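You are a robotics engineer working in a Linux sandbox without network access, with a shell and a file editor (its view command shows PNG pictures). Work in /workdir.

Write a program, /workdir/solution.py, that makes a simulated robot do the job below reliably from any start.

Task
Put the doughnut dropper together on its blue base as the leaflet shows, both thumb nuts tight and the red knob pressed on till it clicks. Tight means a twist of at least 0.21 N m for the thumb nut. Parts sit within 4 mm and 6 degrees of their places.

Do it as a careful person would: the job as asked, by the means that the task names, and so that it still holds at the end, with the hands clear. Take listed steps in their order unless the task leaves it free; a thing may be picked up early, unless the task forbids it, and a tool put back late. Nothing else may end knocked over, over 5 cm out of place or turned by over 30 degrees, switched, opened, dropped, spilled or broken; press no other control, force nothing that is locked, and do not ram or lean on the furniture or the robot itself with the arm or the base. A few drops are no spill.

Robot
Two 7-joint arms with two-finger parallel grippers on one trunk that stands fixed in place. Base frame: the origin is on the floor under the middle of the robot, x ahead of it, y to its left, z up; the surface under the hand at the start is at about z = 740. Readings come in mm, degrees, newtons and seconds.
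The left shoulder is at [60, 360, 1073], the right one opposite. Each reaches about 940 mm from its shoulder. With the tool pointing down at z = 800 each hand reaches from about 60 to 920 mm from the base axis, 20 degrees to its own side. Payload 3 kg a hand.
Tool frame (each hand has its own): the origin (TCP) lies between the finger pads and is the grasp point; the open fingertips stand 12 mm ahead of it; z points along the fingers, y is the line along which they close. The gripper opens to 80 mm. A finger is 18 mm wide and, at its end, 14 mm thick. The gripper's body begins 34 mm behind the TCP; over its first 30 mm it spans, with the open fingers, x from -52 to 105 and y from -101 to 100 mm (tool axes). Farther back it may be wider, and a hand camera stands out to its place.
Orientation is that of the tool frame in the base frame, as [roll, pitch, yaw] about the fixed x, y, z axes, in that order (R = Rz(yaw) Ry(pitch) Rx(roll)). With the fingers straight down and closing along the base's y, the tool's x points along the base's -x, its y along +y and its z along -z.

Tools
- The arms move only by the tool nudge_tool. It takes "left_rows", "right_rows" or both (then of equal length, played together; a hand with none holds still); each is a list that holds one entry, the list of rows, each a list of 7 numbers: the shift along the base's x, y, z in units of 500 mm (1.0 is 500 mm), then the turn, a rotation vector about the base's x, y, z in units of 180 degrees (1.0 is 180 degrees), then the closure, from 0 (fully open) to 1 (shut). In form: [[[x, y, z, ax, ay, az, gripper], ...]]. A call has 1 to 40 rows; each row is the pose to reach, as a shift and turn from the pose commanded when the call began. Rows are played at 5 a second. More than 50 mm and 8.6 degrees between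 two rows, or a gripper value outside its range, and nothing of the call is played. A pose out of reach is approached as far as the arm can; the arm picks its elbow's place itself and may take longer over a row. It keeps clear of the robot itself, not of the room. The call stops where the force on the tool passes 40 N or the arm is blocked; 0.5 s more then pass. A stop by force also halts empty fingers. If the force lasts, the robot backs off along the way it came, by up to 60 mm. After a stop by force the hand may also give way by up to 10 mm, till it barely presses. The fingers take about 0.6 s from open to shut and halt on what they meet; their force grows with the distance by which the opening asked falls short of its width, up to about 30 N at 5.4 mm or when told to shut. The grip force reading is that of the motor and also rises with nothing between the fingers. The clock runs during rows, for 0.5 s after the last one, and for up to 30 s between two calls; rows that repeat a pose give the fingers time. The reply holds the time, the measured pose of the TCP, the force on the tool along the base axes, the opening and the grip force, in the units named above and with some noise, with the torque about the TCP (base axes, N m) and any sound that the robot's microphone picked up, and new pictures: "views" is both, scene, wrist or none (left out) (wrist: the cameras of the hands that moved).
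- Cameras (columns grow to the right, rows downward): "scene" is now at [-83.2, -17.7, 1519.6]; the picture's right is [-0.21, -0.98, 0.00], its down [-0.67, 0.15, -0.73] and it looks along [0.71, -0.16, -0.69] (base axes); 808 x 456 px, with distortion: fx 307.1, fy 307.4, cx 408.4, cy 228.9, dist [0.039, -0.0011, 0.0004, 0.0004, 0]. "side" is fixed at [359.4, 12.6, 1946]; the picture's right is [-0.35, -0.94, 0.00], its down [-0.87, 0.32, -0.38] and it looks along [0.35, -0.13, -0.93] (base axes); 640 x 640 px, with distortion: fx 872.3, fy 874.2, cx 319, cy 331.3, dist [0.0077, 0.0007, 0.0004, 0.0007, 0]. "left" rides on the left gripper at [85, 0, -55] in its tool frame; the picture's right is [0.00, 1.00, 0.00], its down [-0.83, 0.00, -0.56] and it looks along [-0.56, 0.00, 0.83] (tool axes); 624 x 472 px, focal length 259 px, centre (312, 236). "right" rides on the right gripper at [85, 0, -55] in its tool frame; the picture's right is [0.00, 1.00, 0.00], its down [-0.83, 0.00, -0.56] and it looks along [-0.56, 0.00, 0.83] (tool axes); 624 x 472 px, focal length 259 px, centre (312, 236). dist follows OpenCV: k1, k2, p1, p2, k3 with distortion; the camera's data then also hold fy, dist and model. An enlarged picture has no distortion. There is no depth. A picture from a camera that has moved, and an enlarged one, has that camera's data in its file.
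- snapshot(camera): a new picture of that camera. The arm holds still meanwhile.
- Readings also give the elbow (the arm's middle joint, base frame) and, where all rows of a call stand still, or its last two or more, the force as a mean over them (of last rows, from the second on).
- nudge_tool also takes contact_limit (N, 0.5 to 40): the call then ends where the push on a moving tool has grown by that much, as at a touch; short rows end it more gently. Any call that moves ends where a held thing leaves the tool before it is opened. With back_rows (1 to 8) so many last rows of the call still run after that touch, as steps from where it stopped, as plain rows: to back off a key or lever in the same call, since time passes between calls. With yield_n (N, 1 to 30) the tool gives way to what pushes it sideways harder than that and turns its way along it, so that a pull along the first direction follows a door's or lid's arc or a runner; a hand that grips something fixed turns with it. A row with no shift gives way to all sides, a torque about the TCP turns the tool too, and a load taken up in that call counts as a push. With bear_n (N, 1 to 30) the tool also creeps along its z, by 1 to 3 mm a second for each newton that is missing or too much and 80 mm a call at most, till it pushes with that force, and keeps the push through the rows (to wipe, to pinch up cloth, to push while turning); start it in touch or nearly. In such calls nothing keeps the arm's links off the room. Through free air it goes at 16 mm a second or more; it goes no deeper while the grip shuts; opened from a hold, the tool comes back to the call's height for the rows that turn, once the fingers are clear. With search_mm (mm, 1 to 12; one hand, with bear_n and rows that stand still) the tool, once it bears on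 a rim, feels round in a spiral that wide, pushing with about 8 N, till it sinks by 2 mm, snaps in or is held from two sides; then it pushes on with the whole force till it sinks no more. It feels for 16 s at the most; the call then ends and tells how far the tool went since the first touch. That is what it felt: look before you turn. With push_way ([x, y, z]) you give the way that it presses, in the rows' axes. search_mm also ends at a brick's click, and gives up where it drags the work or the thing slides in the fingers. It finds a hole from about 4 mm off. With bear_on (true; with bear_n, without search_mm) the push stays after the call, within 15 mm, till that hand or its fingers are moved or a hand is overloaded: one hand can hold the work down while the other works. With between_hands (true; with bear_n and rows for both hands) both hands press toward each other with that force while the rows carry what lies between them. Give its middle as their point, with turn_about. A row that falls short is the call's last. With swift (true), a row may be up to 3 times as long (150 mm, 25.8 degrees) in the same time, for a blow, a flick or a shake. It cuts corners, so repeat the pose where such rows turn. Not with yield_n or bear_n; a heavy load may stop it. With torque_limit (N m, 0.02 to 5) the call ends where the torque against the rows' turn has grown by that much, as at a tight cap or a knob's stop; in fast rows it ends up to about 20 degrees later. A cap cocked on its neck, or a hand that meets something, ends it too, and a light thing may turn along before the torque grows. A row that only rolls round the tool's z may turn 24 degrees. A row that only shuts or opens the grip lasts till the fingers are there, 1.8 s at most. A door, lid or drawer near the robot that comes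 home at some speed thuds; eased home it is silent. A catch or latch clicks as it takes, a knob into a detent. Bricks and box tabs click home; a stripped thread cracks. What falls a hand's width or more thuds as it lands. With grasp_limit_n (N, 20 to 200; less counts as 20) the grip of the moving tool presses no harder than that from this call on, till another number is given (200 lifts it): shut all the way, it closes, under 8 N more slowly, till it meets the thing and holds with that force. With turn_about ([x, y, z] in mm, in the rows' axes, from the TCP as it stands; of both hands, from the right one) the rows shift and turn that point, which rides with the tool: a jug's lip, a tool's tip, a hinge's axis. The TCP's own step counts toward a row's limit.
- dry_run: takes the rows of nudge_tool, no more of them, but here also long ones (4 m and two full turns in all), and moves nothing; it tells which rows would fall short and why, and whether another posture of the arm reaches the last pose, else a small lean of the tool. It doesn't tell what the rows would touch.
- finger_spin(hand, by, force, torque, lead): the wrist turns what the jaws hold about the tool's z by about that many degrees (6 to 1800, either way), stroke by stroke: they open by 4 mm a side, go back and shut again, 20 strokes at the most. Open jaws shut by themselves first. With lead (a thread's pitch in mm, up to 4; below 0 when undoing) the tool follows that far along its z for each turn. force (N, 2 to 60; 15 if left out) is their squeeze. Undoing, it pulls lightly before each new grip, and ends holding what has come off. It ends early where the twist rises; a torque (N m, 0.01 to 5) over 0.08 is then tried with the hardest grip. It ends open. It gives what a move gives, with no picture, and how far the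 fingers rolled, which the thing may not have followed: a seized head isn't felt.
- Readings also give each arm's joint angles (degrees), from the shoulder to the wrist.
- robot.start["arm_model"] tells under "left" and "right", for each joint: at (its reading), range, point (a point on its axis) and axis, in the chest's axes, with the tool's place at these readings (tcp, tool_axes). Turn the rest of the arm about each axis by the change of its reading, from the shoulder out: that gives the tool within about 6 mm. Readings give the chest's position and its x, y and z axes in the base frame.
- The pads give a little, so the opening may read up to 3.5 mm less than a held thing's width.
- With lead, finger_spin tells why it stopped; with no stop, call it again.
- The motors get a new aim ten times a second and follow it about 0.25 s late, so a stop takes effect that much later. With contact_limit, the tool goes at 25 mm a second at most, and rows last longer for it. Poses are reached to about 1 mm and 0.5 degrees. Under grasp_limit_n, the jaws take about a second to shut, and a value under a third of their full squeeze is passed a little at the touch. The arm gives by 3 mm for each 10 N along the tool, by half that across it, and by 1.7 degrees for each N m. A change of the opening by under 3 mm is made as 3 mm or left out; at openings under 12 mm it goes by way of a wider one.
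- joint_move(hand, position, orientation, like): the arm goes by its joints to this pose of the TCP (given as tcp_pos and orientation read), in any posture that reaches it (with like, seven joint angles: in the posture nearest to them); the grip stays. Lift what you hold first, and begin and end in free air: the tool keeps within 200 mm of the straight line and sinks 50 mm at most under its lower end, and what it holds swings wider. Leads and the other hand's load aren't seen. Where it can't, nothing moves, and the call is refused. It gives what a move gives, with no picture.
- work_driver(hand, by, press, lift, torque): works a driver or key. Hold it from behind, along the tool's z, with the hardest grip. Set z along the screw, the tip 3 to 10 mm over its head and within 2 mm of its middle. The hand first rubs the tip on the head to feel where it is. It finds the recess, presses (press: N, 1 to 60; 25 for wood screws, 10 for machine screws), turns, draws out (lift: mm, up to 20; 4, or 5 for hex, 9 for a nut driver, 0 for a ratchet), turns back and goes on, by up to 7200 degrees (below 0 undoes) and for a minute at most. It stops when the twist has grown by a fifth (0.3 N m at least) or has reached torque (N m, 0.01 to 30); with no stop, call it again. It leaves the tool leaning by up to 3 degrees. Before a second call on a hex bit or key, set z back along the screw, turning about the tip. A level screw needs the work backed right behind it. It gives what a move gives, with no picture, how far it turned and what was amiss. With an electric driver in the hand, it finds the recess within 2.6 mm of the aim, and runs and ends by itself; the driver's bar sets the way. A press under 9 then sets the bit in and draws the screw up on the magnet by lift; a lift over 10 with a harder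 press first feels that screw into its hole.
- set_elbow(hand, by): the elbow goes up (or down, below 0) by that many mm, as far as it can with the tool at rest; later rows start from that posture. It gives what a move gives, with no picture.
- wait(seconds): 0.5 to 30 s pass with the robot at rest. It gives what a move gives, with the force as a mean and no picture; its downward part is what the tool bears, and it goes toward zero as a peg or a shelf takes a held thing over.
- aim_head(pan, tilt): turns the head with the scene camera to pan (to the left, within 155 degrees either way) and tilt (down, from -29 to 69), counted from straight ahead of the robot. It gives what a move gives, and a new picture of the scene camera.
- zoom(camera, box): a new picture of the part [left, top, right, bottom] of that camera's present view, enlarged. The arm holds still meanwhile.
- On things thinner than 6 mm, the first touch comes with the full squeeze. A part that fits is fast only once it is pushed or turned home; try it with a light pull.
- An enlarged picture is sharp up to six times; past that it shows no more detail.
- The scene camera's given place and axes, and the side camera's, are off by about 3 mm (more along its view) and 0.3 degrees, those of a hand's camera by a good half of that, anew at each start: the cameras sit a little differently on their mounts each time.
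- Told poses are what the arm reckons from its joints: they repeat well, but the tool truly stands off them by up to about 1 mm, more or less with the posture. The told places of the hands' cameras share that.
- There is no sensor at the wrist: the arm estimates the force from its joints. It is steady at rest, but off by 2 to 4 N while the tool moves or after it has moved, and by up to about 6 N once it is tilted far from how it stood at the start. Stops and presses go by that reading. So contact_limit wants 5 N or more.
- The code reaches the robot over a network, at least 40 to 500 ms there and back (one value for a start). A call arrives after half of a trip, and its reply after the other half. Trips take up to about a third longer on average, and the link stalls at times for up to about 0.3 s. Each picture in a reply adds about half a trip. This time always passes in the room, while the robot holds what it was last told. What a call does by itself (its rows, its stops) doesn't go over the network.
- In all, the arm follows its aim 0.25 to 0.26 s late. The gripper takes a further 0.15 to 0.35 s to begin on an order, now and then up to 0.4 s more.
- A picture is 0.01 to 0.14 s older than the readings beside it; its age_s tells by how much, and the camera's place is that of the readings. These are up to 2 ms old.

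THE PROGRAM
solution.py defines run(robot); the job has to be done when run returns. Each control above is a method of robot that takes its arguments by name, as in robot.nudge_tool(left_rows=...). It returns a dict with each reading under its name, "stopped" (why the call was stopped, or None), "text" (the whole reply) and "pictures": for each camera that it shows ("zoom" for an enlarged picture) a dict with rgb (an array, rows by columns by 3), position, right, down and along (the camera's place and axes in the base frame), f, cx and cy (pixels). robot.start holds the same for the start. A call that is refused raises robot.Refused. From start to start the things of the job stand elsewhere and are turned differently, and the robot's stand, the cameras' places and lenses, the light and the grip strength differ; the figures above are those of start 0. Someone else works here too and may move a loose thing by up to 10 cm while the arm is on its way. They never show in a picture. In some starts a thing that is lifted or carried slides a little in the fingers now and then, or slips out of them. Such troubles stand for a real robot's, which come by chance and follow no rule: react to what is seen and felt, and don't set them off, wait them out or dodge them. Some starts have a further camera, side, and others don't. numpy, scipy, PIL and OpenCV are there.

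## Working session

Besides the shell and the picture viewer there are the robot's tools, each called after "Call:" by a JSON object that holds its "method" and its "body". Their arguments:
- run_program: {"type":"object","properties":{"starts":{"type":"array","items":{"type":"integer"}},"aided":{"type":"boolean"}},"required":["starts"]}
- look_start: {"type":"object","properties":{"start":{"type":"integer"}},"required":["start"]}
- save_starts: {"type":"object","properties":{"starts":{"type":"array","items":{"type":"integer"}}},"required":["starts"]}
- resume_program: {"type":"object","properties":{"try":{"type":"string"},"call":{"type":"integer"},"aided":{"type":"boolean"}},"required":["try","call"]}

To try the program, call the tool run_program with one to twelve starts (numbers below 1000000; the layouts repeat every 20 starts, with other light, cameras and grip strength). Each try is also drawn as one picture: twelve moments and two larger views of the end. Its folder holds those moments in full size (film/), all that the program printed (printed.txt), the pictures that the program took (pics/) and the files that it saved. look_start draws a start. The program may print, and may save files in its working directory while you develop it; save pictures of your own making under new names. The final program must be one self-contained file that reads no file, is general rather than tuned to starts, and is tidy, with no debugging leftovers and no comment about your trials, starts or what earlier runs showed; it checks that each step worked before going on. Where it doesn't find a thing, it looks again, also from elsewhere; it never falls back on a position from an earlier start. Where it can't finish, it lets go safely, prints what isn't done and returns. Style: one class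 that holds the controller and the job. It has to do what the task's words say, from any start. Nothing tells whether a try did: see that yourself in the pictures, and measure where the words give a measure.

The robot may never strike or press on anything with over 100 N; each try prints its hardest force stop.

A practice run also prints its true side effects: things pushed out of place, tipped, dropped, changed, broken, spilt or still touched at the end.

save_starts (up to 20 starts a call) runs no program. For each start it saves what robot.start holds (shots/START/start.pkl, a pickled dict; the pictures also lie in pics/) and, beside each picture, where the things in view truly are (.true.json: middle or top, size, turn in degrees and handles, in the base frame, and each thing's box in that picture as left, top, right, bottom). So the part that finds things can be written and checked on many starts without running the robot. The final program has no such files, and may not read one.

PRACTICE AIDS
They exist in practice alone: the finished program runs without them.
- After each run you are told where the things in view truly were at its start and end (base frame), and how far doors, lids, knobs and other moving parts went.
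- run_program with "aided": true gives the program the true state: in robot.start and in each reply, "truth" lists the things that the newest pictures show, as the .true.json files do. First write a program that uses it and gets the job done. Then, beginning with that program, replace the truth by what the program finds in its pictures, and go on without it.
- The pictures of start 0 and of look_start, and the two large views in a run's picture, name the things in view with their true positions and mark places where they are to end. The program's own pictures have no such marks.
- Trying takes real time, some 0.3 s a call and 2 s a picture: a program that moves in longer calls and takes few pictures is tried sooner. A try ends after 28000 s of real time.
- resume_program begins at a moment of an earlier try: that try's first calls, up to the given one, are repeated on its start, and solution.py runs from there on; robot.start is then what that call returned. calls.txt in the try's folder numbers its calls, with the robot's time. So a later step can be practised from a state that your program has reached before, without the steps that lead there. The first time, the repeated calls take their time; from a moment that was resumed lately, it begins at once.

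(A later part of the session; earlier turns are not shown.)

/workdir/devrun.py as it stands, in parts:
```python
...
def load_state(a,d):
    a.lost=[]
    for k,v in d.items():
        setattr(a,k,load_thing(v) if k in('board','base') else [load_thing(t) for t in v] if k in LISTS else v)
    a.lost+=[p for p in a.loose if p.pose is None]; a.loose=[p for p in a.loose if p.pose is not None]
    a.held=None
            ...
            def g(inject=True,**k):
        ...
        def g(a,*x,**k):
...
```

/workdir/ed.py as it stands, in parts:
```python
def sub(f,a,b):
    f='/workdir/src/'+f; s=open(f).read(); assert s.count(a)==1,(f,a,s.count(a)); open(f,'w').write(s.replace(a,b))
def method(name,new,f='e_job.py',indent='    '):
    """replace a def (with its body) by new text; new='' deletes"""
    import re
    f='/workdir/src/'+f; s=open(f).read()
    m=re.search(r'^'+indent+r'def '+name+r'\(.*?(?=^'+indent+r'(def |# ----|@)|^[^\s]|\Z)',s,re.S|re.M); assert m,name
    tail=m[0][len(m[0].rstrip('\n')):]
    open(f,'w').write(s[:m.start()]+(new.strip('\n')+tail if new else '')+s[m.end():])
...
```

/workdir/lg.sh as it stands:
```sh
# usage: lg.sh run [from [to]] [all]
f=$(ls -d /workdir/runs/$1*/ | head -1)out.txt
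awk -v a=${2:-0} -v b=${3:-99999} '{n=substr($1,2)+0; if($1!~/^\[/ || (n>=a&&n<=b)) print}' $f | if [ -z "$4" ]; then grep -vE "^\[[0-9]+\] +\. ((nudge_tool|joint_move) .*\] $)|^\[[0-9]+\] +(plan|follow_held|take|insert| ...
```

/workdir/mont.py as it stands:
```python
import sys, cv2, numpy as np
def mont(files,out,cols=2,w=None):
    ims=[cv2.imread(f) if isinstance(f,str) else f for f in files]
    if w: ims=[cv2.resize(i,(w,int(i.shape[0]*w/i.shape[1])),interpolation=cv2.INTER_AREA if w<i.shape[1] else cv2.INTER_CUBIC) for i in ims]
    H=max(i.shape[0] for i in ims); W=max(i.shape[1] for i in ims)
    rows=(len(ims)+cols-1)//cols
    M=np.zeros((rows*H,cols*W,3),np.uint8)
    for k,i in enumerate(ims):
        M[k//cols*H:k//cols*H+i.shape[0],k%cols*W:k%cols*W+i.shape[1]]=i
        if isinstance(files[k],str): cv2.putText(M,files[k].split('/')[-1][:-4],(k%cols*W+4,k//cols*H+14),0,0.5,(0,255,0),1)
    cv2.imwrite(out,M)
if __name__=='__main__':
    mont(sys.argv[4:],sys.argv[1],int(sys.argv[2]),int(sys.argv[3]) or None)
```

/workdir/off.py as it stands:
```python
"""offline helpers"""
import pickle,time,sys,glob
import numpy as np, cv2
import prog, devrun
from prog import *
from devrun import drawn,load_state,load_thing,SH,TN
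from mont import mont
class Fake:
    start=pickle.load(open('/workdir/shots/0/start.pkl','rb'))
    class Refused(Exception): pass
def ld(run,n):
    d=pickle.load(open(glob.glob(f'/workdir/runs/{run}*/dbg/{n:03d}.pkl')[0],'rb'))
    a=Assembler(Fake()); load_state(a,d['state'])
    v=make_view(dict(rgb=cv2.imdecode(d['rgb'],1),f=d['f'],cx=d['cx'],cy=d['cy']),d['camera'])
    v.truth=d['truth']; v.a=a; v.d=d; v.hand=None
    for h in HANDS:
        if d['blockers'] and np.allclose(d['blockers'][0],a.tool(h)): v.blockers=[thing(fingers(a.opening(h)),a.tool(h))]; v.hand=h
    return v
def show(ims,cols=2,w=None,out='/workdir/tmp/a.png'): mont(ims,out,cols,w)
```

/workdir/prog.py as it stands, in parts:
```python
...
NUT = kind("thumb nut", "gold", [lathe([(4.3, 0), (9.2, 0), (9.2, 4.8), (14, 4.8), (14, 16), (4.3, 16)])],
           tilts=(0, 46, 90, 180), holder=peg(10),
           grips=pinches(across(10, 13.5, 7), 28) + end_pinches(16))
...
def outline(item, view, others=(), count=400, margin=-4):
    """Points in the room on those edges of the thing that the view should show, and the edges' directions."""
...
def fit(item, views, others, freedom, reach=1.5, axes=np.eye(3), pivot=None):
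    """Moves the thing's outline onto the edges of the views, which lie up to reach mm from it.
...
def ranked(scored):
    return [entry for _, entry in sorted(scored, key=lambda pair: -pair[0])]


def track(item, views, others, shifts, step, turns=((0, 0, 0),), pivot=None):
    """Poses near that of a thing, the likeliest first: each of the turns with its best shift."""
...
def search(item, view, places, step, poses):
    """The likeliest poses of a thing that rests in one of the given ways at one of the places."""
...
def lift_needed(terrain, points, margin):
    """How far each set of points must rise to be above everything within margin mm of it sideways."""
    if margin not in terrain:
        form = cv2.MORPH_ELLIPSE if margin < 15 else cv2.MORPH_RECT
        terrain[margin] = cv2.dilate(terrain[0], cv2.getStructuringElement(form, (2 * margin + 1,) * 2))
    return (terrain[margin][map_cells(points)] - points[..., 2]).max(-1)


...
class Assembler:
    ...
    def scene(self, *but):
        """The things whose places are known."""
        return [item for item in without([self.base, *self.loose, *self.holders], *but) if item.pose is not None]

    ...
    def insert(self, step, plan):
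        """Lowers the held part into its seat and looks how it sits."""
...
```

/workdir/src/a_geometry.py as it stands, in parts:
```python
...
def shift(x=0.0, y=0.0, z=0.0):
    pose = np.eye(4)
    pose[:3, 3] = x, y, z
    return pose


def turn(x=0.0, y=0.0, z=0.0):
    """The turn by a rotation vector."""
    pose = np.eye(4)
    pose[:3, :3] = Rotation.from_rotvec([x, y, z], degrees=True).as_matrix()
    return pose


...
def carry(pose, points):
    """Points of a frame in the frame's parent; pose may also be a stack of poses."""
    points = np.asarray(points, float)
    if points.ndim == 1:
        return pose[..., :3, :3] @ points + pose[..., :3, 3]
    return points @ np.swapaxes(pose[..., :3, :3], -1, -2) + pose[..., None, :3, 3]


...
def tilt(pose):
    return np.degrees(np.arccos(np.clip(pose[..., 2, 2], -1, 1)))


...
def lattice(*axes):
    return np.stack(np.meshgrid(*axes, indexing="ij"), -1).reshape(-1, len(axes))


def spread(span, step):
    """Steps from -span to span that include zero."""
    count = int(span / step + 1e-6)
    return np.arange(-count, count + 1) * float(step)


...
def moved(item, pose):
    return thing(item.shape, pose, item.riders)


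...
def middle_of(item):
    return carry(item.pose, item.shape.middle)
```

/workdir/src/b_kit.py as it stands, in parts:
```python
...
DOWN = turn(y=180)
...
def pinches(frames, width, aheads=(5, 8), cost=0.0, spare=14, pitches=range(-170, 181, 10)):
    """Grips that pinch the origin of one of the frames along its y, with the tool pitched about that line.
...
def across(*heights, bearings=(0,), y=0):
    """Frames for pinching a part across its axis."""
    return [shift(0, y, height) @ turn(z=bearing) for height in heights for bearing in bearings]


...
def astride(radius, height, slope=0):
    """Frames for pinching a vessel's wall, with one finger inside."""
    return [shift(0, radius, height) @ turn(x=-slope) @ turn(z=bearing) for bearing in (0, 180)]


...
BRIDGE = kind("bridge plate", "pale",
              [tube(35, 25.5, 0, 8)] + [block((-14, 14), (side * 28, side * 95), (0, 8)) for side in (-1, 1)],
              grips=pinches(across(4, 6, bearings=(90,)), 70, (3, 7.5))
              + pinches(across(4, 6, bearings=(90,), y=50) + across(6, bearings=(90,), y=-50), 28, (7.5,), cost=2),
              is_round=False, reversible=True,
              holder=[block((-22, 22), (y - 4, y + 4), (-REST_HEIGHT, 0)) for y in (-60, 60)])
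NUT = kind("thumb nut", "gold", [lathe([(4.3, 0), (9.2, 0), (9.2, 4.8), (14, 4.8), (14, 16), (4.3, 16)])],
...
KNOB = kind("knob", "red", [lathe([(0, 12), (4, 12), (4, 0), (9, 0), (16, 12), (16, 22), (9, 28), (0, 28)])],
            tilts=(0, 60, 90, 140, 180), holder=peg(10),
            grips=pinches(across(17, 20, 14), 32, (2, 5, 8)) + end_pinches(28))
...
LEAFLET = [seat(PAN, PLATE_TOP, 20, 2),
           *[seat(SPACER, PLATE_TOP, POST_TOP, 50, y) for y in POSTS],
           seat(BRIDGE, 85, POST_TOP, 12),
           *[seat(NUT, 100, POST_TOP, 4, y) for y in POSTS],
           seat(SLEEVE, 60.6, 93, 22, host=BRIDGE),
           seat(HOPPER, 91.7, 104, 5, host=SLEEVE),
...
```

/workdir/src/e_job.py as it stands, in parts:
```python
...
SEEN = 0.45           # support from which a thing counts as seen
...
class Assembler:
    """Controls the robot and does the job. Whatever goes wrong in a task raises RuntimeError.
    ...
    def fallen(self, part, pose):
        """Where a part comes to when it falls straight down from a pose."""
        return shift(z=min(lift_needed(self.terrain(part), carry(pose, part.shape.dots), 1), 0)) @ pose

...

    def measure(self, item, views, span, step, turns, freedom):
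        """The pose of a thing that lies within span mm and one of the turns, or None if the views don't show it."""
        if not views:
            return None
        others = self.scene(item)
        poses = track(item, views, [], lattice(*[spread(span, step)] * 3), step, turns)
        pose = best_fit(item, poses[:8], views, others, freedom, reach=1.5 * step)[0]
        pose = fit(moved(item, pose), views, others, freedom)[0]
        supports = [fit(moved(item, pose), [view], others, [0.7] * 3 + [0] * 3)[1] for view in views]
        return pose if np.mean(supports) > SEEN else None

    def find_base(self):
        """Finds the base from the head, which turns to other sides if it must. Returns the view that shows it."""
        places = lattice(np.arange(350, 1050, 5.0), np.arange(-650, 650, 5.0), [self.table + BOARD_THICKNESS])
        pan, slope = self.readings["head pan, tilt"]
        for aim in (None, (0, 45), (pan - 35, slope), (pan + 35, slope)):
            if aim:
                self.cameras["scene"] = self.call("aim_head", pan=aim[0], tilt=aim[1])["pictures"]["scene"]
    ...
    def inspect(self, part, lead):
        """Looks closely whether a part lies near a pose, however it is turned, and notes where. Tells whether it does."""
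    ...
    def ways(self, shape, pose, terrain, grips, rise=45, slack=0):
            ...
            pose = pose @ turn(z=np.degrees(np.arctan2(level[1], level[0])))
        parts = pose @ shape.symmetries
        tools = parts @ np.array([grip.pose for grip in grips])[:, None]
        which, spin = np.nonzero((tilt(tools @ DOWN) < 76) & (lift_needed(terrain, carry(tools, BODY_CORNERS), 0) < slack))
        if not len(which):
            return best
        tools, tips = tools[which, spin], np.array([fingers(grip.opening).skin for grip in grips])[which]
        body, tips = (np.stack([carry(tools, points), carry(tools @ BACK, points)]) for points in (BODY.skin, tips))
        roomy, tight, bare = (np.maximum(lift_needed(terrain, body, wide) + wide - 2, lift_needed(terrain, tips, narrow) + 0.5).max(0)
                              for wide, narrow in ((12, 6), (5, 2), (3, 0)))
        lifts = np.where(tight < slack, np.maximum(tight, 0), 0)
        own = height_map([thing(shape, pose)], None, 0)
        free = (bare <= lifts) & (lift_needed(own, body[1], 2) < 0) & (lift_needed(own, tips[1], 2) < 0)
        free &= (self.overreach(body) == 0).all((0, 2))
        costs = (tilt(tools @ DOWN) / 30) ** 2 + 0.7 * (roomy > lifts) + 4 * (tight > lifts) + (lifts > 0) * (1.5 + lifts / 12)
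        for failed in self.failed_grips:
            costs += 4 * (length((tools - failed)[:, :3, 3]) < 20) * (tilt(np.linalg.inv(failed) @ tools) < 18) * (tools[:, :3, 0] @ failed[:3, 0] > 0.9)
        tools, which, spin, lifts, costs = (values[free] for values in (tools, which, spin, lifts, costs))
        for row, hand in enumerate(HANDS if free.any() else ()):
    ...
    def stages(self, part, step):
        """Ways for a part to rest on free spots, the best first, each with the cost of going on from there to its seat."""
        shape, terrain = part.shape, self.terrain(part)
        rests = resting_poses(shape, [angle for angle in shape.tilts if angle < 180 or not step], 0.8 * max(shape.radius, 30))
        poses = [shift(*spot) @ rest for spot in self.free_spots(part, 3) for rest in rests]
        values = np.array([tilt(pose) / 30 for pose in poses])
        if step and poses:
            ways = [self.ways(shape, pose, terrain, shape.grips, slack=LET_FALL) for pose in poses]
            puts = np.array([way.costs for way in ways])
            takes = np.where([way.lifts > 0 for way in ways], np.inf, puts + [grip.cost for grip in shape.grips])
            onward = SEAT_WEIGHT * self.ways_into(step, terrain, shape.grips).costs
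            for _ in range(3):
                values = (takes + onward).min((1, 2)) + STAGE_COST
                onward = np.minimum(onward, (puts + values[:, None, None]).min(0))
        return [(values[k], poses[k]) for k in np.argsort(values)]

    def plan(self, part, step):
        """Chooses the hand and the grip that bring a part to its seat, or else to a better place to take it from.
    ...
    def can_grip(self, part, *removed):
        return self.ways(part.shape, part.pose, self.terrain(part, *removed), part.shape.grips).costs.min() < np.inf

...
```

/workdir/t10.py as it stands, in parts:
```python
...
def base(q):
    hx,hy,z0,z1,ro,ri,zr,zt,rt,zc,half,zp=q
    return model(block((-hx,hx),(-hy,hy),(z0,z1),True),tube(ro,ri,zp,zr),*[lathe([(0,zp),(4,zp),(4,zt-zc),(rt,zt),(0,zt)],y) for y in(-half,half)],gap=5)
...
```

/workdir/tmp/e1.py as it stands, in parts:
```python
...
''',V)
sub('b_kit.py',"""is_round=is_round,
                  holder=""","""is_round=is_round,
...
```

```bash
cd /workdir; pkill -f "sleep 120"; head -24 tmp/mon.txt | tail -12; for s in 100 101 102 103 104 105 106 107; do echo "== $s"; grep -E "INJECT|TRUTH moved|TROUBLE|STAGE|make_way|-> inspect|left the tool|END|-> (left|right) final cost ([3-9]|[1-9][0-9])" runs/025_start$s/out.txt | sed -E 's/ +/ /g; s/\. nudge_tool.*left the tool.*/NATURAL SLIP/; s/(yaw\/lean [^[]*).*/\1/' | awk '{k=$0; sub(/^\[[0-9]+\] /,"",k); sub(/cost [0-9.]+/,"",k); if(k!=p) print; p=k}' | cut -c1-110 | grep -v "slipped out" | head -34; done
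```

```text
09:18:50
%CPU   RSS CMD
Mem:            3984        1395        2319          13         505        2588
09:20:50
%CPU   RSS CMD
Mem:            3984        1784        1821          13         616        2200
== 100
[59] INJECT drop {'step': 1, 'at': 41}
[72] -> inspect True
[194] TRUTH moved thumb nut [747.0, -210.0, 853.0] yaw -66.0 tilt 0
[243] TRUTH moved thumb nut [745.0, -49.0, 857.0] yaw -130.0 tilt 0
[253] TRUTH moved thumb nut [745.0, -49.0, 853.0] yaw -78.0 tilt 0
[277] INJECT drop {'step': 6, 'at': 370}
[288] -> inspect False
[300] -> inspect True
[300] -> left final cost 5.46 w 59 lift 0 yaw/lean (-179, 61) (-44, -20) 
[344] INJECT drop {'step': 7, 'at': 320}
[357] -> inspect False
[367] -> inspect True
[410] NATURAL SLIP
[411] TRUTH moved dropper plunger [527.0, -144.0, 754.0] yaw 95.0 tilt 93
[419] -> inspect False
[427] -> inspect True
[427] -> left STAGE tilt 0 cost 10.04 w 14.2 lift 0 yaw/lean (-175, 34) (-135, -60) 
[444] -> left STAGE tilt 0 cost 7.31 w lift 0 yaw/lean (-175, 33) (-135, -60) 
[461] -> inspect True
[533] END real 2183
== 101
[184] -> right final cost 3.36 w lift 0 yaw/lean (-15, 1) (31, 1) 
[184] INJECT drop {'step': 6, 'at': 129}
[195] -> inspect False
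[207] -> inspect True
[218] -> right final cost 3.34 w lift 0 yaw/lean (-46, 1) (31, 1) 
[272] INJECT drop {'step': 8, 'at': 555}
[283] -> inspect True
[307] END real 970
== 102
[51] INJECT drop {'step': 1, 'at': 136}
[62] -> inspect False
[82] -> inspect True
[145] INJECT drop {'step': 3, 'at': 309}
[156] -> inspect True
[156] -> left STAGE tilt 0 cost 6.96 w 28 lift 0 yaw/lean (-91, -13) (-180, 0) 
[162] TROUBLE no hand can get at it
[168] make_way bridge plate (real 568s)
[168] TROUBLE no hand can get at it
[169] make_way bridge plate (real 573s)
[169] TROUBLE no hand can get at it
[170] make_way bridge plate (real 577s)
[170] TROUBLE no hand can get at it
[171] make_way bridge plate (real 581s)
[171] TROUBLE no hand can get at it
[172] make_way bridge plate (real 587s)
[172] TROUBLE no hand can get at it
[173] make_way bridge plate (real 595s)
[173] TROUBLE no hand can get at it
[173] END real 596
== 103
[33] INJECT drop {'step': 0, 'at': 416}
[44] -> inspect False
[63] -> inspect True
[99] NATURAL SLIP
[110] -> inspect True
[110] -> left STAGE tilt 0 cost 10.43 w 22 lift 0 yaw/lean (-101, -42) (-45, 50) 
[126] -> left STAGE tilt 0 cost 6.89 w lift 0 yaw/lean (-101, -42) (-45, 50) 
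[143] -> inspect True
[232] INJECT drop {'step': 4, 'at': 63}
[246] -> inspect False
[258] -> inspect True
[284] TRUTH moved thumb nut [773.0, -213.0, 853.0] yaw 149.0 tilt 179
[289] TROUBLE it doesn't seem to sit right
[301] -> inspect True
[301] -> right STAGE tilt 90 cost 15.44 w 28 lift 0 yaw/lean (-256, -49) (-270, 40) 
[304] -> right STAGE tilt 90 cost 15.17 w 28 lift 0 yaw/lean (-253, -49) (-270, 40) 
[312] TRUTH moved thumb nut [774.0, -213.0, 856.0] yaw 153.0 tilt 180
[314] -> right STAGE tilt 90 cost 11.27 w lift 0 yaw/lean (-253, -48) (-270, 40) 
[324] -> inspect True
[324] -> left STAGE tilt 46 cost 6.42 w 28 lift 0 yaw/lean (-90, 20) (-90, -24) 
[341] -> left STAGE tilt 46 cost 5.58 w lift 0 yaw/lean (-89, 20) (-90, -24) 
[342] NATURAL SLIP
[355] -> inspect True
[384] END real 1486
== 104
[108] INJECT drop {'step': 3, 'at': 77}
[119] -> inspect True
[179] TRUTH moved thumb nut [763.0, -206.0, 857.0] yaw -105.0 tilt 0
[189] TRUTH moved thumb nut [763.0, -206.0, 853.0] yaw -64.0 tilt 0
[214] INJECT drop {'step': 5, 'at': 116}
[227] -> inspect False
[237] -> inspect True
[282] TRUTH moved thumb nut [759.0, -46.0, 853.0] yaw -44.0 tilt 0
[332] INJECT drop {'step': 7, 'at': 398}
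[343] -> inspect True
[443] END real 1632
== 105
[54] NATURAL SLIP
[65] -> inspect True
[98] INJECT drop {'step': 2, 'at': 179}
[110] -> inspect False
[132] -> inspect True
[132] make_way spacer tube (real 442s)
[132] -> left STAGE tilt 0 cost 0.18 w 4 lift 0 yaw/lean (60, 0) (-60, 0) 
[144] -> left STAGE tilt 0 cost 0.0 w lift 0 yaw/lean (60, 0) (-60, 0) 
[157] -> inspect True
[157] -> left final cost 8.51 w 22 lift 0 yaw/lean (78, 40) (-75, -50) 
[162] -> left final cost 8.79 w 22 lift 0 yaw/lean (78, 30) (-90, -60) 
[170] -> left final cost 6.07 w lift 0 yaw/lean (78, 31) (-90, -59) 
[256] INJECT drop {'step': 5, 'at': 122}
[269] -> inspect False
[280] -> inspect True
[363] NATURAL SLIP
[376] -> inspect True
[408] INJECT drop {'step': 9, 'at': 147}
[421] -> inspect False
[431] -> inspect True
[454] END real 1630
== 106
[135] INJECT drop {'step': 4, 'at': 199}
[146] -> inspect True
[259] INJECT drop {'step': 8, 'at': 579}
[272] -> inspect False
[282] -> inspect True
[282] -> left final cost 8.43 w 14.2 lift 0 yaw/lean (-177, 43) (1, -50) 
[289] -> left final cost 7.82 w 19 lift 0 yaw/lean (-177, 43) (1, -50) 
[309] -> left final cost 3.81 w lift 0 yaw/lean (-186, 41) (-186, 43) 
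[343] INJECT drop {'step': 9, 'at': 107}
[356] -> inspect False
[364] -> inspect True
[364] -> right STAGE tilt 140 cost 16.29 w 32 lift 0 yaw/lean (-87, 30) (90, -10) 
[369] -> right STAGE tilt 140 cost 16.11 w 32 lift 0 yaw/lean (63, -21) (45, 20) 
[376] -> right STAGE tilt 140 cost 14.26 w lift 0 yaw/lean (63, -22) (45, 19) 
[380] TRUTH moved plunger knob [590.0, 35.0, 754.0] yaw -146.0 tilt 180
[389] -> inspect True
[389] -> right STAGE tilt 140 cost 15.91 w 32 lift 0 yaw/lean (50, 20) (90, -20) 
[393] -> right STAGE tilt 140 cost 15.91 w 32 lift 0 yaw/lean (52, 20) (90, -20) 
[401] -> right STAGE tilt 140 cost 14.33 w lift 0 yaw/lean (52, 21) (90, -19) 
[405] TRUTH moved plunger knob [603.0, 199.0, 754.0] yaw -109.0 tilt 180
[416] -> inspect True
[416] -> right STAGE tilt 140 cost 15.95 w 32 lift 0 yaw/lean (88, -20) (45, 20) 
[432] -> right STAGE tilt 140 cost 14.32 w lift 0 yaw/lean (88, -20) (45, 20) 
[436] TRUTH moved plunger knob [585.0, 35.0, 754.0] yaw -151.0 tilt 180
[443] -> inspect True
[443] -> right STAGE tilt 140 cost 15.91 w 32 lift 0 yaw/lean (55, 20) (90, -20) 
[455] -> right STAGE tilt 140 cost 14.33 w lift 0 yaw/lean (55, 20) (-270, -20) 
[459] TRUTH moved plunger knob [596.0, 199.0, 754.0] yaw -115.0 tilt 180
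[470] -> inspect True
[470] -> right STAGE tilt 140 cost 15.97 w 32 lift 0 yaw/lean (-259, -20) (45, 20) 
[476] -> right STAGE tilt 140 cost 15.97 w 32 lift 0 yaw/lean (-257, -20) (45, 20) 
[486] -> right STAGE tilt 140 cost 14.31 w lift 0 yaw/lean (-257, -20) (45, 20) 
[490] TRUTH moved plunger knob [596.0, 52.0, 757.0] yaw -177.0 tilt 141
[495] -> inspect True
== 107
[35] INJECT drop {'step': 0, 'at': 359}
[46] -> inspect False
[56] -> inspect True
[191] INJECT drop {'step': 5, 'at': 145}
[204] -> inspect True
[310] INJECT drop {'step': 9, 'at': 70}
[318] TRUTH moved plunger knob [879.0, -367.0, 766.0] yaw 106.0 tilt 0
[319] TRUTH moved plunger knob [899.0, -369.0, 766.0] yaw 106.0 tilt 0
[321] -> inspect False
[331] -> inspect True
[358] END real 1164
```

```bash
cd /workdir && pkill -f "ps -eo" ; bash lg.sh 025_start102 146 168 | grep -v "sup 0.[0-2]" | head -30; bash lg.sh 025_start103 233 262 | grep -E "fit|inspect"; python3 - <<'EOF'
import cv2
from mont import mont
mont([cv2.imread(f) for f in ['runs/025_start102/dbg/156.jpg','runs/025_start102/dbg/162.jpg','runs/025_start103/dbg/255.jpg','runs/025_start103/dbg/258.jpg'] if cv2.imread(f) is not None],'tmp/a.png',2,None)
EOF
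ls runs/025_start103/dbg | grep -E "^2[45].*jpg" | tr '\n' ' '
```

```text
[147] TROUBLE it slipped out of the fingers
[147] free_hands (real 467s)
[150] survey (real 472s)
[151] fit base [151] sup 0.92 [747.8 -222. 809.2] tilt 0.0 d [2.6 -0.4 0.1] err [2.8 0. 2.2] ttilt 0
[151] fit plunger [151] sup 0.85 [797. -551.5 838.9] tilt 0.0 d [-0.7 0.6 -0. ] err [5. -2.5 -0.1] ttilt 0
[151] fit batter hopper [151] sup 0.87 [833.4 31. 795.2] tilt 0.0 d [0. 0.2 -0. ] err [2.4 1. 0.2] ttilt 0
[151] fit forming sleeve [151] sup 0.87 [777.1 -394.3 773.4] tilt 0.0 d [0.1 0.1 -0. ] err [4.1 -1.3 -0.6] ttilt 0
[151] fit knob [151] sup 0.8 [773.2 -474.6 765.7] tilt 0.0 d [0.1 0.2 -0. ] err [3.2 -1.6 -0.3] ttilt 0
[151] fit thumb nut [151] sup 1.0 [678.4 -78.4 759.8] tilt 0.0 d [0.1 0.2 -0. ] err [2.4 0.6 -0.2] ttilt 0
[151] fit thumb nut [151] sup 0.98 [680.8 -18.2 759.7] tilt 0.0 d [0.2 0.4 -0. ] err [1.8 0.8 -0.3] ttilt 0
[151] inspect bridge plate (real 475s)
[156] fit bridge plate [154, 156] sup 0.75 [624.4 -222.5 751.6] tilt 13.1 d [0. -0. -0.1] err [0.4 0.5 0.6] ttilt 12
[156] fit bridge plate [154] sup 0.71 [624.4 -222.5 751.6] tilt 13.1 d [0. -0. 0.] err [0.4 0.5 0.6] ttilt 12
[156] fit bridge plate [156] sup 0.78 [624.4 -222.5 751.6] tilt 13.1 d [-0. 0. 0.] err [0.4 0.5 0.6] ttilt 12
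[156] -> inspect True
[156] mount bridge plate (real 529s)
[156] -> left STAGE tilt 0 cost 6.96 w 28 lift 0 yaw/lean (-91, -13) (-180, 0) [623.5 -172.4 760.7] [574.6 87.7 753.6]
[162] fit bridge plate [162] sup 0.89 [624.1 -222.6 751.1] tilt 13.1 d [-0.3 -0.1 -0.5] err [0.1 0.4 0.1] ttilt 12
[162] TROUBLE no hand can get at it
[162] free_hands (real 559s)
[167] survey (real 565s)
[168] fit base [168] sup 0.91 [747.7 -222. 809.2] tilt 0.0 d [2.5 -0.5 0.1] err [2.7 -0. 2.2] ttilt 0
[168] fit plunger [168] sup 0.77 [797. -551.7 838.9] tilt 0.0 d [-0.7 0.4 -0. ] err [5. -2.7 -0.1] ttilt 0
[168] fit batter hopper [168] sup 0.87 [833.3 30.9 795.2] tilt 0.0 d [-0. 0.1 -0. ] err [2.3 0.9 0.2] ttilt 0
[168] fit forming sleeve [168] sup 0.87 [777. -394.3 773.4] tilt 0.0 d [-0. 0.1 -0. ] err [4. -1.3 -0.6] ttilt 0
[168] fit knob [168] sup 0.79 [773.1 -474.7 765.7] tilt 0.0 d [-0. 0.1 -0. ] err [3.1 -1.7 -0.3] ttilt 0
[168] fit thumb nut [168] sup 1.0 [678.3 -78.6 759.7] tilt 0.0 d [-0. 0. -0.] err [2.3 0.4 -0.3] ttilt 0
[168] fit thumb nut [168] sup 0.97 [680.8 -18.2 759.7] tilt 0.0 d [0.1 0.3 -0. ] err [1.8 0.8 -0.3] ttilt 0
[168] fit bridge plate [168] sup 0.91 [626.1 -223.6 751.2] tilt 13.1 d [1.9 -1. 0.1] err [2.1 -0.6 0.2] ttilt 12
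[168] mount bridge plate (real 567s)
[238] fit base [238] sup 0.8 [775.3 -133. 810.2] tilt 0.0 d [2.8 -0.2 0.6] err [3.3 -0. 3.2] ttilt 0
[238] fit plunger [238] sup 0.86 [842.5 -461.1 840.3] tilt 0.0 d [-0.2 0.2 0. ] err [4.5 -5.1 1.3] ttilt 0
[238] fit batter hopper [238] sup 0.87 [845.8 126.1 797.4] tilt 0.0 d [-0.4 -0.1 0.4] err [2.8 2.1 2.4] ttilt 0
[238] fit forming sleeve [238] sup 0.88 [813.4 -304.2 774.9] tilt 0.0 d [-0.1 -0. 0.1] err [3.4 -2.2 0.9] ttilt 0
[238] fit knob [238] sup 0.82 [814.2 -384.9 767.1] tilt 0.0 d [0. -0. -0.] err [2.2 -2.9 1.1] ttilt 0
[238] fit thumb nut [238] sup 0.99 [695.3 67.8 761.1] tilt 0.0 d [0. 0. 0.] err [1.3 1.8 1.1] ttilt 0
[238] inspect thumb nut (real 838s)
[246] fit thumb nut [241, 246] sup 0.36 [693.8 -56.5 782.9] tilt 49.6 d [-0.1 -0.4 0.2] err [17.8 -21.5 22.9] ttilt 180
[246] fit thumb nut [241] sup 0.4 [693.8 -56.4 783. ] tilt 49.6 d [-0. 0. 0.] err [17.8 -21.4 23. ] ttilt 180
[246] fit thumb nut [246] sup 0.3 [693.7 -56.5 782.9] tilt 49.6 d [-0.1 -0.1 -0. ] err [17.7 -21.5 22.9] ttilt 180
[246] -> inspect False
[250] fit thumb nut [250] sup 0.91 [677. -34.2 760.6] tilt 180.0 d [-10.9 42.3 -71.5] err [1. 0.8 0.6] ttilt 180
[250] inspect thumb nut (real 925s)
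[258] fit thumb nut [253, 258] sup 0.84 [675.9 -34.9 755.5] tilt 0.4 d [0. -0. 0.] err [-0.1 0.1 -4.5] ttilt 180
[258] fit thumb nut [253] sup 0.88 [675.9 -35. 755.5] tilt 0.4 d [0. -0. -0.] err [-0.1 0. -4.5] ttilt 180
[258] fit thumb nut [258] sup 0.82 [675.8 -34.8 755.4] tilt 0.4 d [-0.1 0.1 -0.1] err [-0.2 0.2 -4.6] ttilt 180
[258] -> inspect True
241.jpg 246.jpg 250.jpg 253.jpg 258.jpg [ WARN:0@0.031] global loadsave.cpp:275 findDecoder imread_('runs/025_start103/dbg/255.jpg'): can't open/read file: check file path/integrity
```

View /workdir/tmp/a.png

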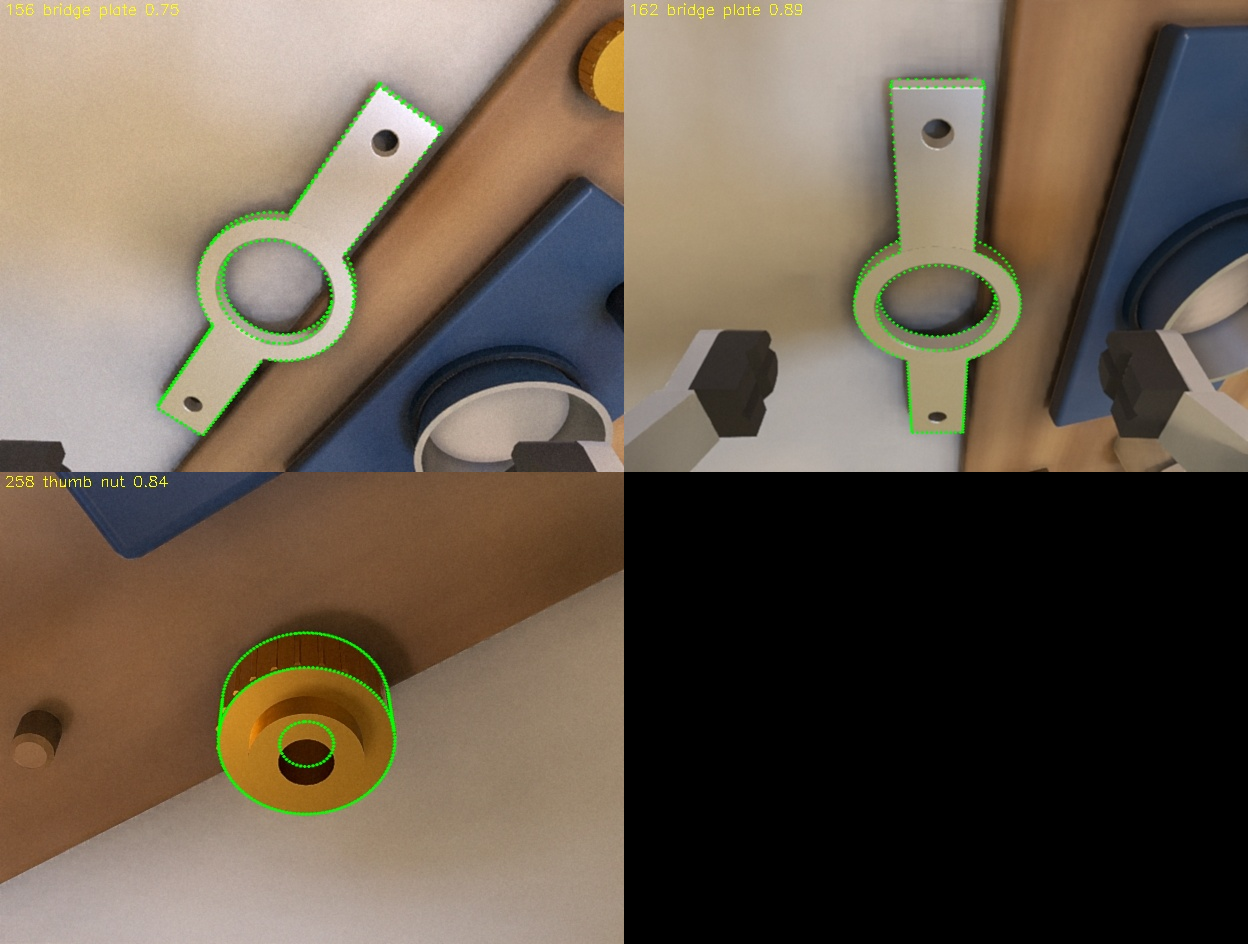

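```bash
cd /workdir && cat > tmp/t1.py <<'EOF'
import sys; sys.path.insert(0,'/workdir')
from off import *
import re
cases=[]
for d in sorted(glob.glob('runs/02[05]_start*')):
    for l in open(d+'/out.txt'):
        m=re.search(r'fit thumb nut \[(\d+), (\d+)\] sup (\S+) \[([^\]]*)\] tilt (\S+).*ttilt (\d+)',l)
        if m and float(m[3])>.45: cases.append((d[5:],int(m[1]),int(m[2]),np.array(m[4].split(),float),float(m[5]),int(m[6])))
for run,n1,n2,c,tl,tt in cases:
    if 5<tt<175: continue
    vs=[ld(run,n1),ld(run,n2)]; a=vs[1].a; part=[p for p in a.loose if p.shape is NUT][-1]; others=a.scene(part)
    out=[]
    disc=c+np.array([0,0,2.4 if tl<90 else -2.4])
    for ang in (0,180):
        pose=shift(*disc)@turn(y=ang)@shift(z=-10.4)
        pose,s=fit(moved(part,pose),vs,others,[5,5,5,8,8,8],reach=2); pose,s=fit(moved(part,pose),vs,others,[5,5,5,8,8,8])
        n=sum(len(outline(moved(part,pose),v,v.blockers,count=4000)[0]) for v in vs)
        out.append(f'{ang}: sup {s:.2f} n {n} hits {n*s:.0f} low {carry(pose,NUT.skin)[:,2].min():.1f}')
    print(run,n2,'true',tt,'got',tl,out)
EOF
python3 tmp/t1.py
```

```text
020_start15 151 true 180 got 179.8 ['0: sup 0.90 n 1025 hits 927 low 747.2', '180: sup 0.90 n 1624 hits 1464 low 752.2']
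025_start103 258 true 180 got 0.4 ['0: sup 0.90 n 1072 hits 969 low 747.5', '180: sup 0.88 n 1702 hits 1492 low 752.4']
025_start103 301 true 179 got 179.0 ['0: sup 0.90 n 1035 hits 936 low 840.6', '180: sup 0.91 n 1644 hits 1489 low 845.4']
025_start103 355 true 0 got 0.1 ['0: sup 1.00 n 1011 hits 1007 low 740.7', '180: sup 0.63 n 1606 hits 1006 low 745.6']
025_start104 237 true 0 got 0.4 ['0: sup 0.99 n 1098 hits 1083 low 751.1', '180: sup 0.59 n 1743 hits 1021 low 755.9']
025_start105 269 true 0 got 87.1 ['0: sup 0.43 n 821 hits 351 low 776.3', '180: sup 0.34 n 1014 hits 345 low 781.6']
025_start105 280 true 0 got 0.3 ['0: sup 1.00 n 1101 hits 1097 low 752.6', '180: sup 0.58 n 1745 hits 1017 low 757.4']
025_start106 146 true 0 got 0.1 ['0: sup 1.00 n 1067 hits 1067 low 752.1', '180: sup 0.62 n 1686 hits 1052 low 756.9']
025_start107 204 true 0 got 0.2 ['0: sup 1.00 n 1071 hits 1067 low 752.2', '180: sup 0.61 n 1701 hits 1046 low 757.1']
```

```bash
cd /workdir && python3 - <<'EOF'
from ed import *
method('measure','''
    def measure(self, item, views, span, step, turns, freedom):
        """The pose of a thing that lies within span mm and one of the turns, or None if the views don't show it.

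        Of poses that fit alike, the one that accounts for more edges wins: a nut's hub tells which way up it is."""
        if not views:
            return None
        others = self.scene(item)
        poses = track(item, views, [], lattice(*[spread(span, step)] * 3), step, turns)
        overturned = [pose for pose in poses[6:] if pose[:3, 2] @ poses[0][:3, 2] < -0.9]
        fits = [fit(moved(item, pose), views, others, freedom, reach=1.5 * step) for pose in poses[:6] + overturned[:3]]
        pose = ranked((support ** 2 * sum(len(outline(moved(item, pose), view, count=4000)[0]) for view in views), pose)
                      for pose, support in fits)[0]
        pose = fit(moved(item, pose), views, others, freedom)[0]
        supports = [fit(moved(item, pose), [view], others, [0.7] * 3 + [0] * 3)[1] for view in views]
        return pose if np.mean(supports) > 1.15 * SEEN else None
''')
sub('e_job.py','if angle < 180 or not step]','if angle < 100 or not step]')
sub('e_job.py','''        roomy, tight, bare = (np.maximum(lift_needed(terrain, body, wide) + wide - 2, lift_needed(terrain, tips, narrow) + 0.5).max(0)
                              for wide, narrow in ((12, 6), (5, 2), (3, 0)))
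''','''        roomy, tight, bare = (np.maximum(lift_needed(terrain, body, wide) + wide - 2, lift_needed(terrain, tips, narrow) + gap).max(0)
                              for wide, narrow, gap in ((12, 6, 0.5), (5, 2, 0.5), (3, 0, -1.2)))
''')
sub('b_kit.py','''              + pinches(across(4, 6, bearings=(90,), y=50) + across(6, bearings=(90,), y=-50), 28, (7.5,), cost=2),
''','''              + pinches(across(4, 6, bearings=(90,), y=50) + across(6, bearings=(90,), y=-50), 28, (7.5,), cost=2)
              + pinches([turn(z=90) @ frame for frame in astride(29.4, 6)], 11.2, (7.5,), cost=2),
''')
EOF
bash build.sh; cat > tmp/t2.py <<'EOF'
import sys; sys.path.insert(0,'/workdir')
from off import *
print([len(s.grips) for s in (BRIDGE,)],sum(g.width==11.2 for g in BRIDGE.grips))
def load(f):
    d=pickle.load(open(f,'rb')); d.pop('n'); d.pop('task',0); a=Assembler(Fake()); load_state(a,d); return a
def show_plan(a,part,step):
    for _ in range(4):
        t=time.time()
        try: r=a.plan(part,step)
        except RuntimeError as e: print(e); break
        t0,t1=r.start@r.grip.pose,r.end@r.grip.pose; ang=lambda t:int(round(float(tilt(t@DOWN)))*np.sign(t[2,0]+1e-9))
        print(f"{r.hand[0]} {'final' if r.final else 'to %d'%tilt(r.end)} c{r.cost:.1f} w{r.grip.width} lean {ang(t0)},{ang(t1)} lift {r.lift:.0f} {time.time()-t:.0f}s")
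        if r.final: break
        part.pose=a.fallen(part,r.end)
if __name__=='__main__':
    a=load('runs/025_start102/dbg/state168.st'); show_plan(a,[p for p in a.loose if p.shape is BRIDGE][0],LEAFLET[3])
    a=load('runs/025_start106/dbg/state364.st'); show_plan(a,[p for p in a.loose if p.shape is KNOB][0],LEAFLET[9])
    for run,n1,n2 in (('025_start103',253,258),('025_start104',235,237)):
        import re
        n1=[int(re.search(r'\[(\d+), %d\]'%n2,l)[1]) for l in open(f'runs/{run}/out.txt') if ', %d] sup'%n2 in l][0]
        vs=[ld(run,n1),ld(run,n2)]; a=vs[1].a; part=[p for p in a.loose if p.shape is NUT][-1]
        a.views_of=lambda *x:vs; t=time.time(); print(a.inspect(part,part.pose),tilt(part.pose),middle_of(part),time.time()-t)
    for f in ('020_start7','020_start12','020_start15'):
        a=load(sorted(glob.glob(f'runs/{f}/dbg/state*.st'))[-1]); step=LEAFLET[len(a.base.riders)]; print(f,step.shape.name)
        for p in a.loose:
            if p.shape is step.shape and tilt(p.pose)>5: print(tilt(p.pose),a.can_grip(p),a.can_grip(p,*a.loose)); show_plan(a,p,step)
EOF
python3 tmp/t2.py
```

```text
[133] 29
r final c3.8 w11.2 lean 17,10 lift 0 0s
r to 89 c19.1 w32 lean -30,60 lift 6 51s
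r to 59 c6.8 w32 lean 20,-10 lift 0 8s
r final c2.6 w32 lean 40,-20 lift 0 3s
True 179.68739230249602 [675.9 -34.9 760.5] 21.14235281944275
True 0.3732946256730969 [668.5  -6.5 759.1] 20.32168197631836
020_start7 spacer tube
25.716790239573395 True True
r final c1.7 w22 lean 16,-10 lift 0 4s
020_start12 spacer tube
90.01277048059748 True True
l to 89 c12.7 w70 lean 0,0 lift 0 20s
l final c6.8 w22 lean 40,-50 lift 0 4s
020_start15 thumb nut
179.79350655439333 True True
l to 89 c19.1 w28 lean -30,60 lift 8 44s
r to 45 c6.4 w28 lean 20,-24 lift 0 7s
r final c1.7 w28 lean 26,-20 lift 0 3s
```

```bash
cd /workdir; ls; wc -l src/*.py prog.py solution.py; cat solution.py; cat build.sh; ps aux | grep -E "python|mon" | head
```

```text
__pycache__
bench.py
build.sh
dev_solution.py
devlib.py
devrun.py
dims.py
dims2.py
ed.py
elb.py
fitlib.py
geo.py
inspect0.py
lg.sh
m1.py
m2.py
m3.py
m4.py
m5.py
mont.py
nomtest.py
nutyaw.py
off.py
out.sh
pics
plantest.py
prog.py
reachtest.py
runs
shots
showlog.py
slides.py
solution.py
src
start0
t1.py
t10.py
t11.py
t12.py
t13.py
t2.py
t3.py
t4.py
t5.py
t6.py
t7.py
t8.py
t9.py
tmp
vt.py
   207 src/a_geometry.py
   152 src/b_kit.py
   274 src/c_vision.py
   104 src/d_arm.py
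   941 src/e_job.py
  1678 prog.py
     7 solution.py
  3363 total
import sys; sys.path.insert(0,'/workdir')
import numpy as np, devrun
TOTAL=[480,400,330,440,400,270,380,520,600,620]
def run(robot):
    n=devrun.start_number(); rng=np.random.default_rng(n)
    steps=sorted(rng.choice(10,3,replace=False))
    devrun.run(robot,drops=[dict(step=int(k),at=int(rng.uniform(25,TOTAL[k]))) for k in steps],omit=['tighten'] if n%4 else [],upto=None if n%4==0 else [2,3,4,5,6,8,10,11,12,13][steps[-1]])
cd /workdir; cat src/*.py > prog.py
root      2419  0.4  0.0      0     0 ?        I    05:04   1:23 [kdamond.0]
agent     6871  0.0  0.0   4320  2648 ?        S    10:02   0:00 grep -E python|mon
```

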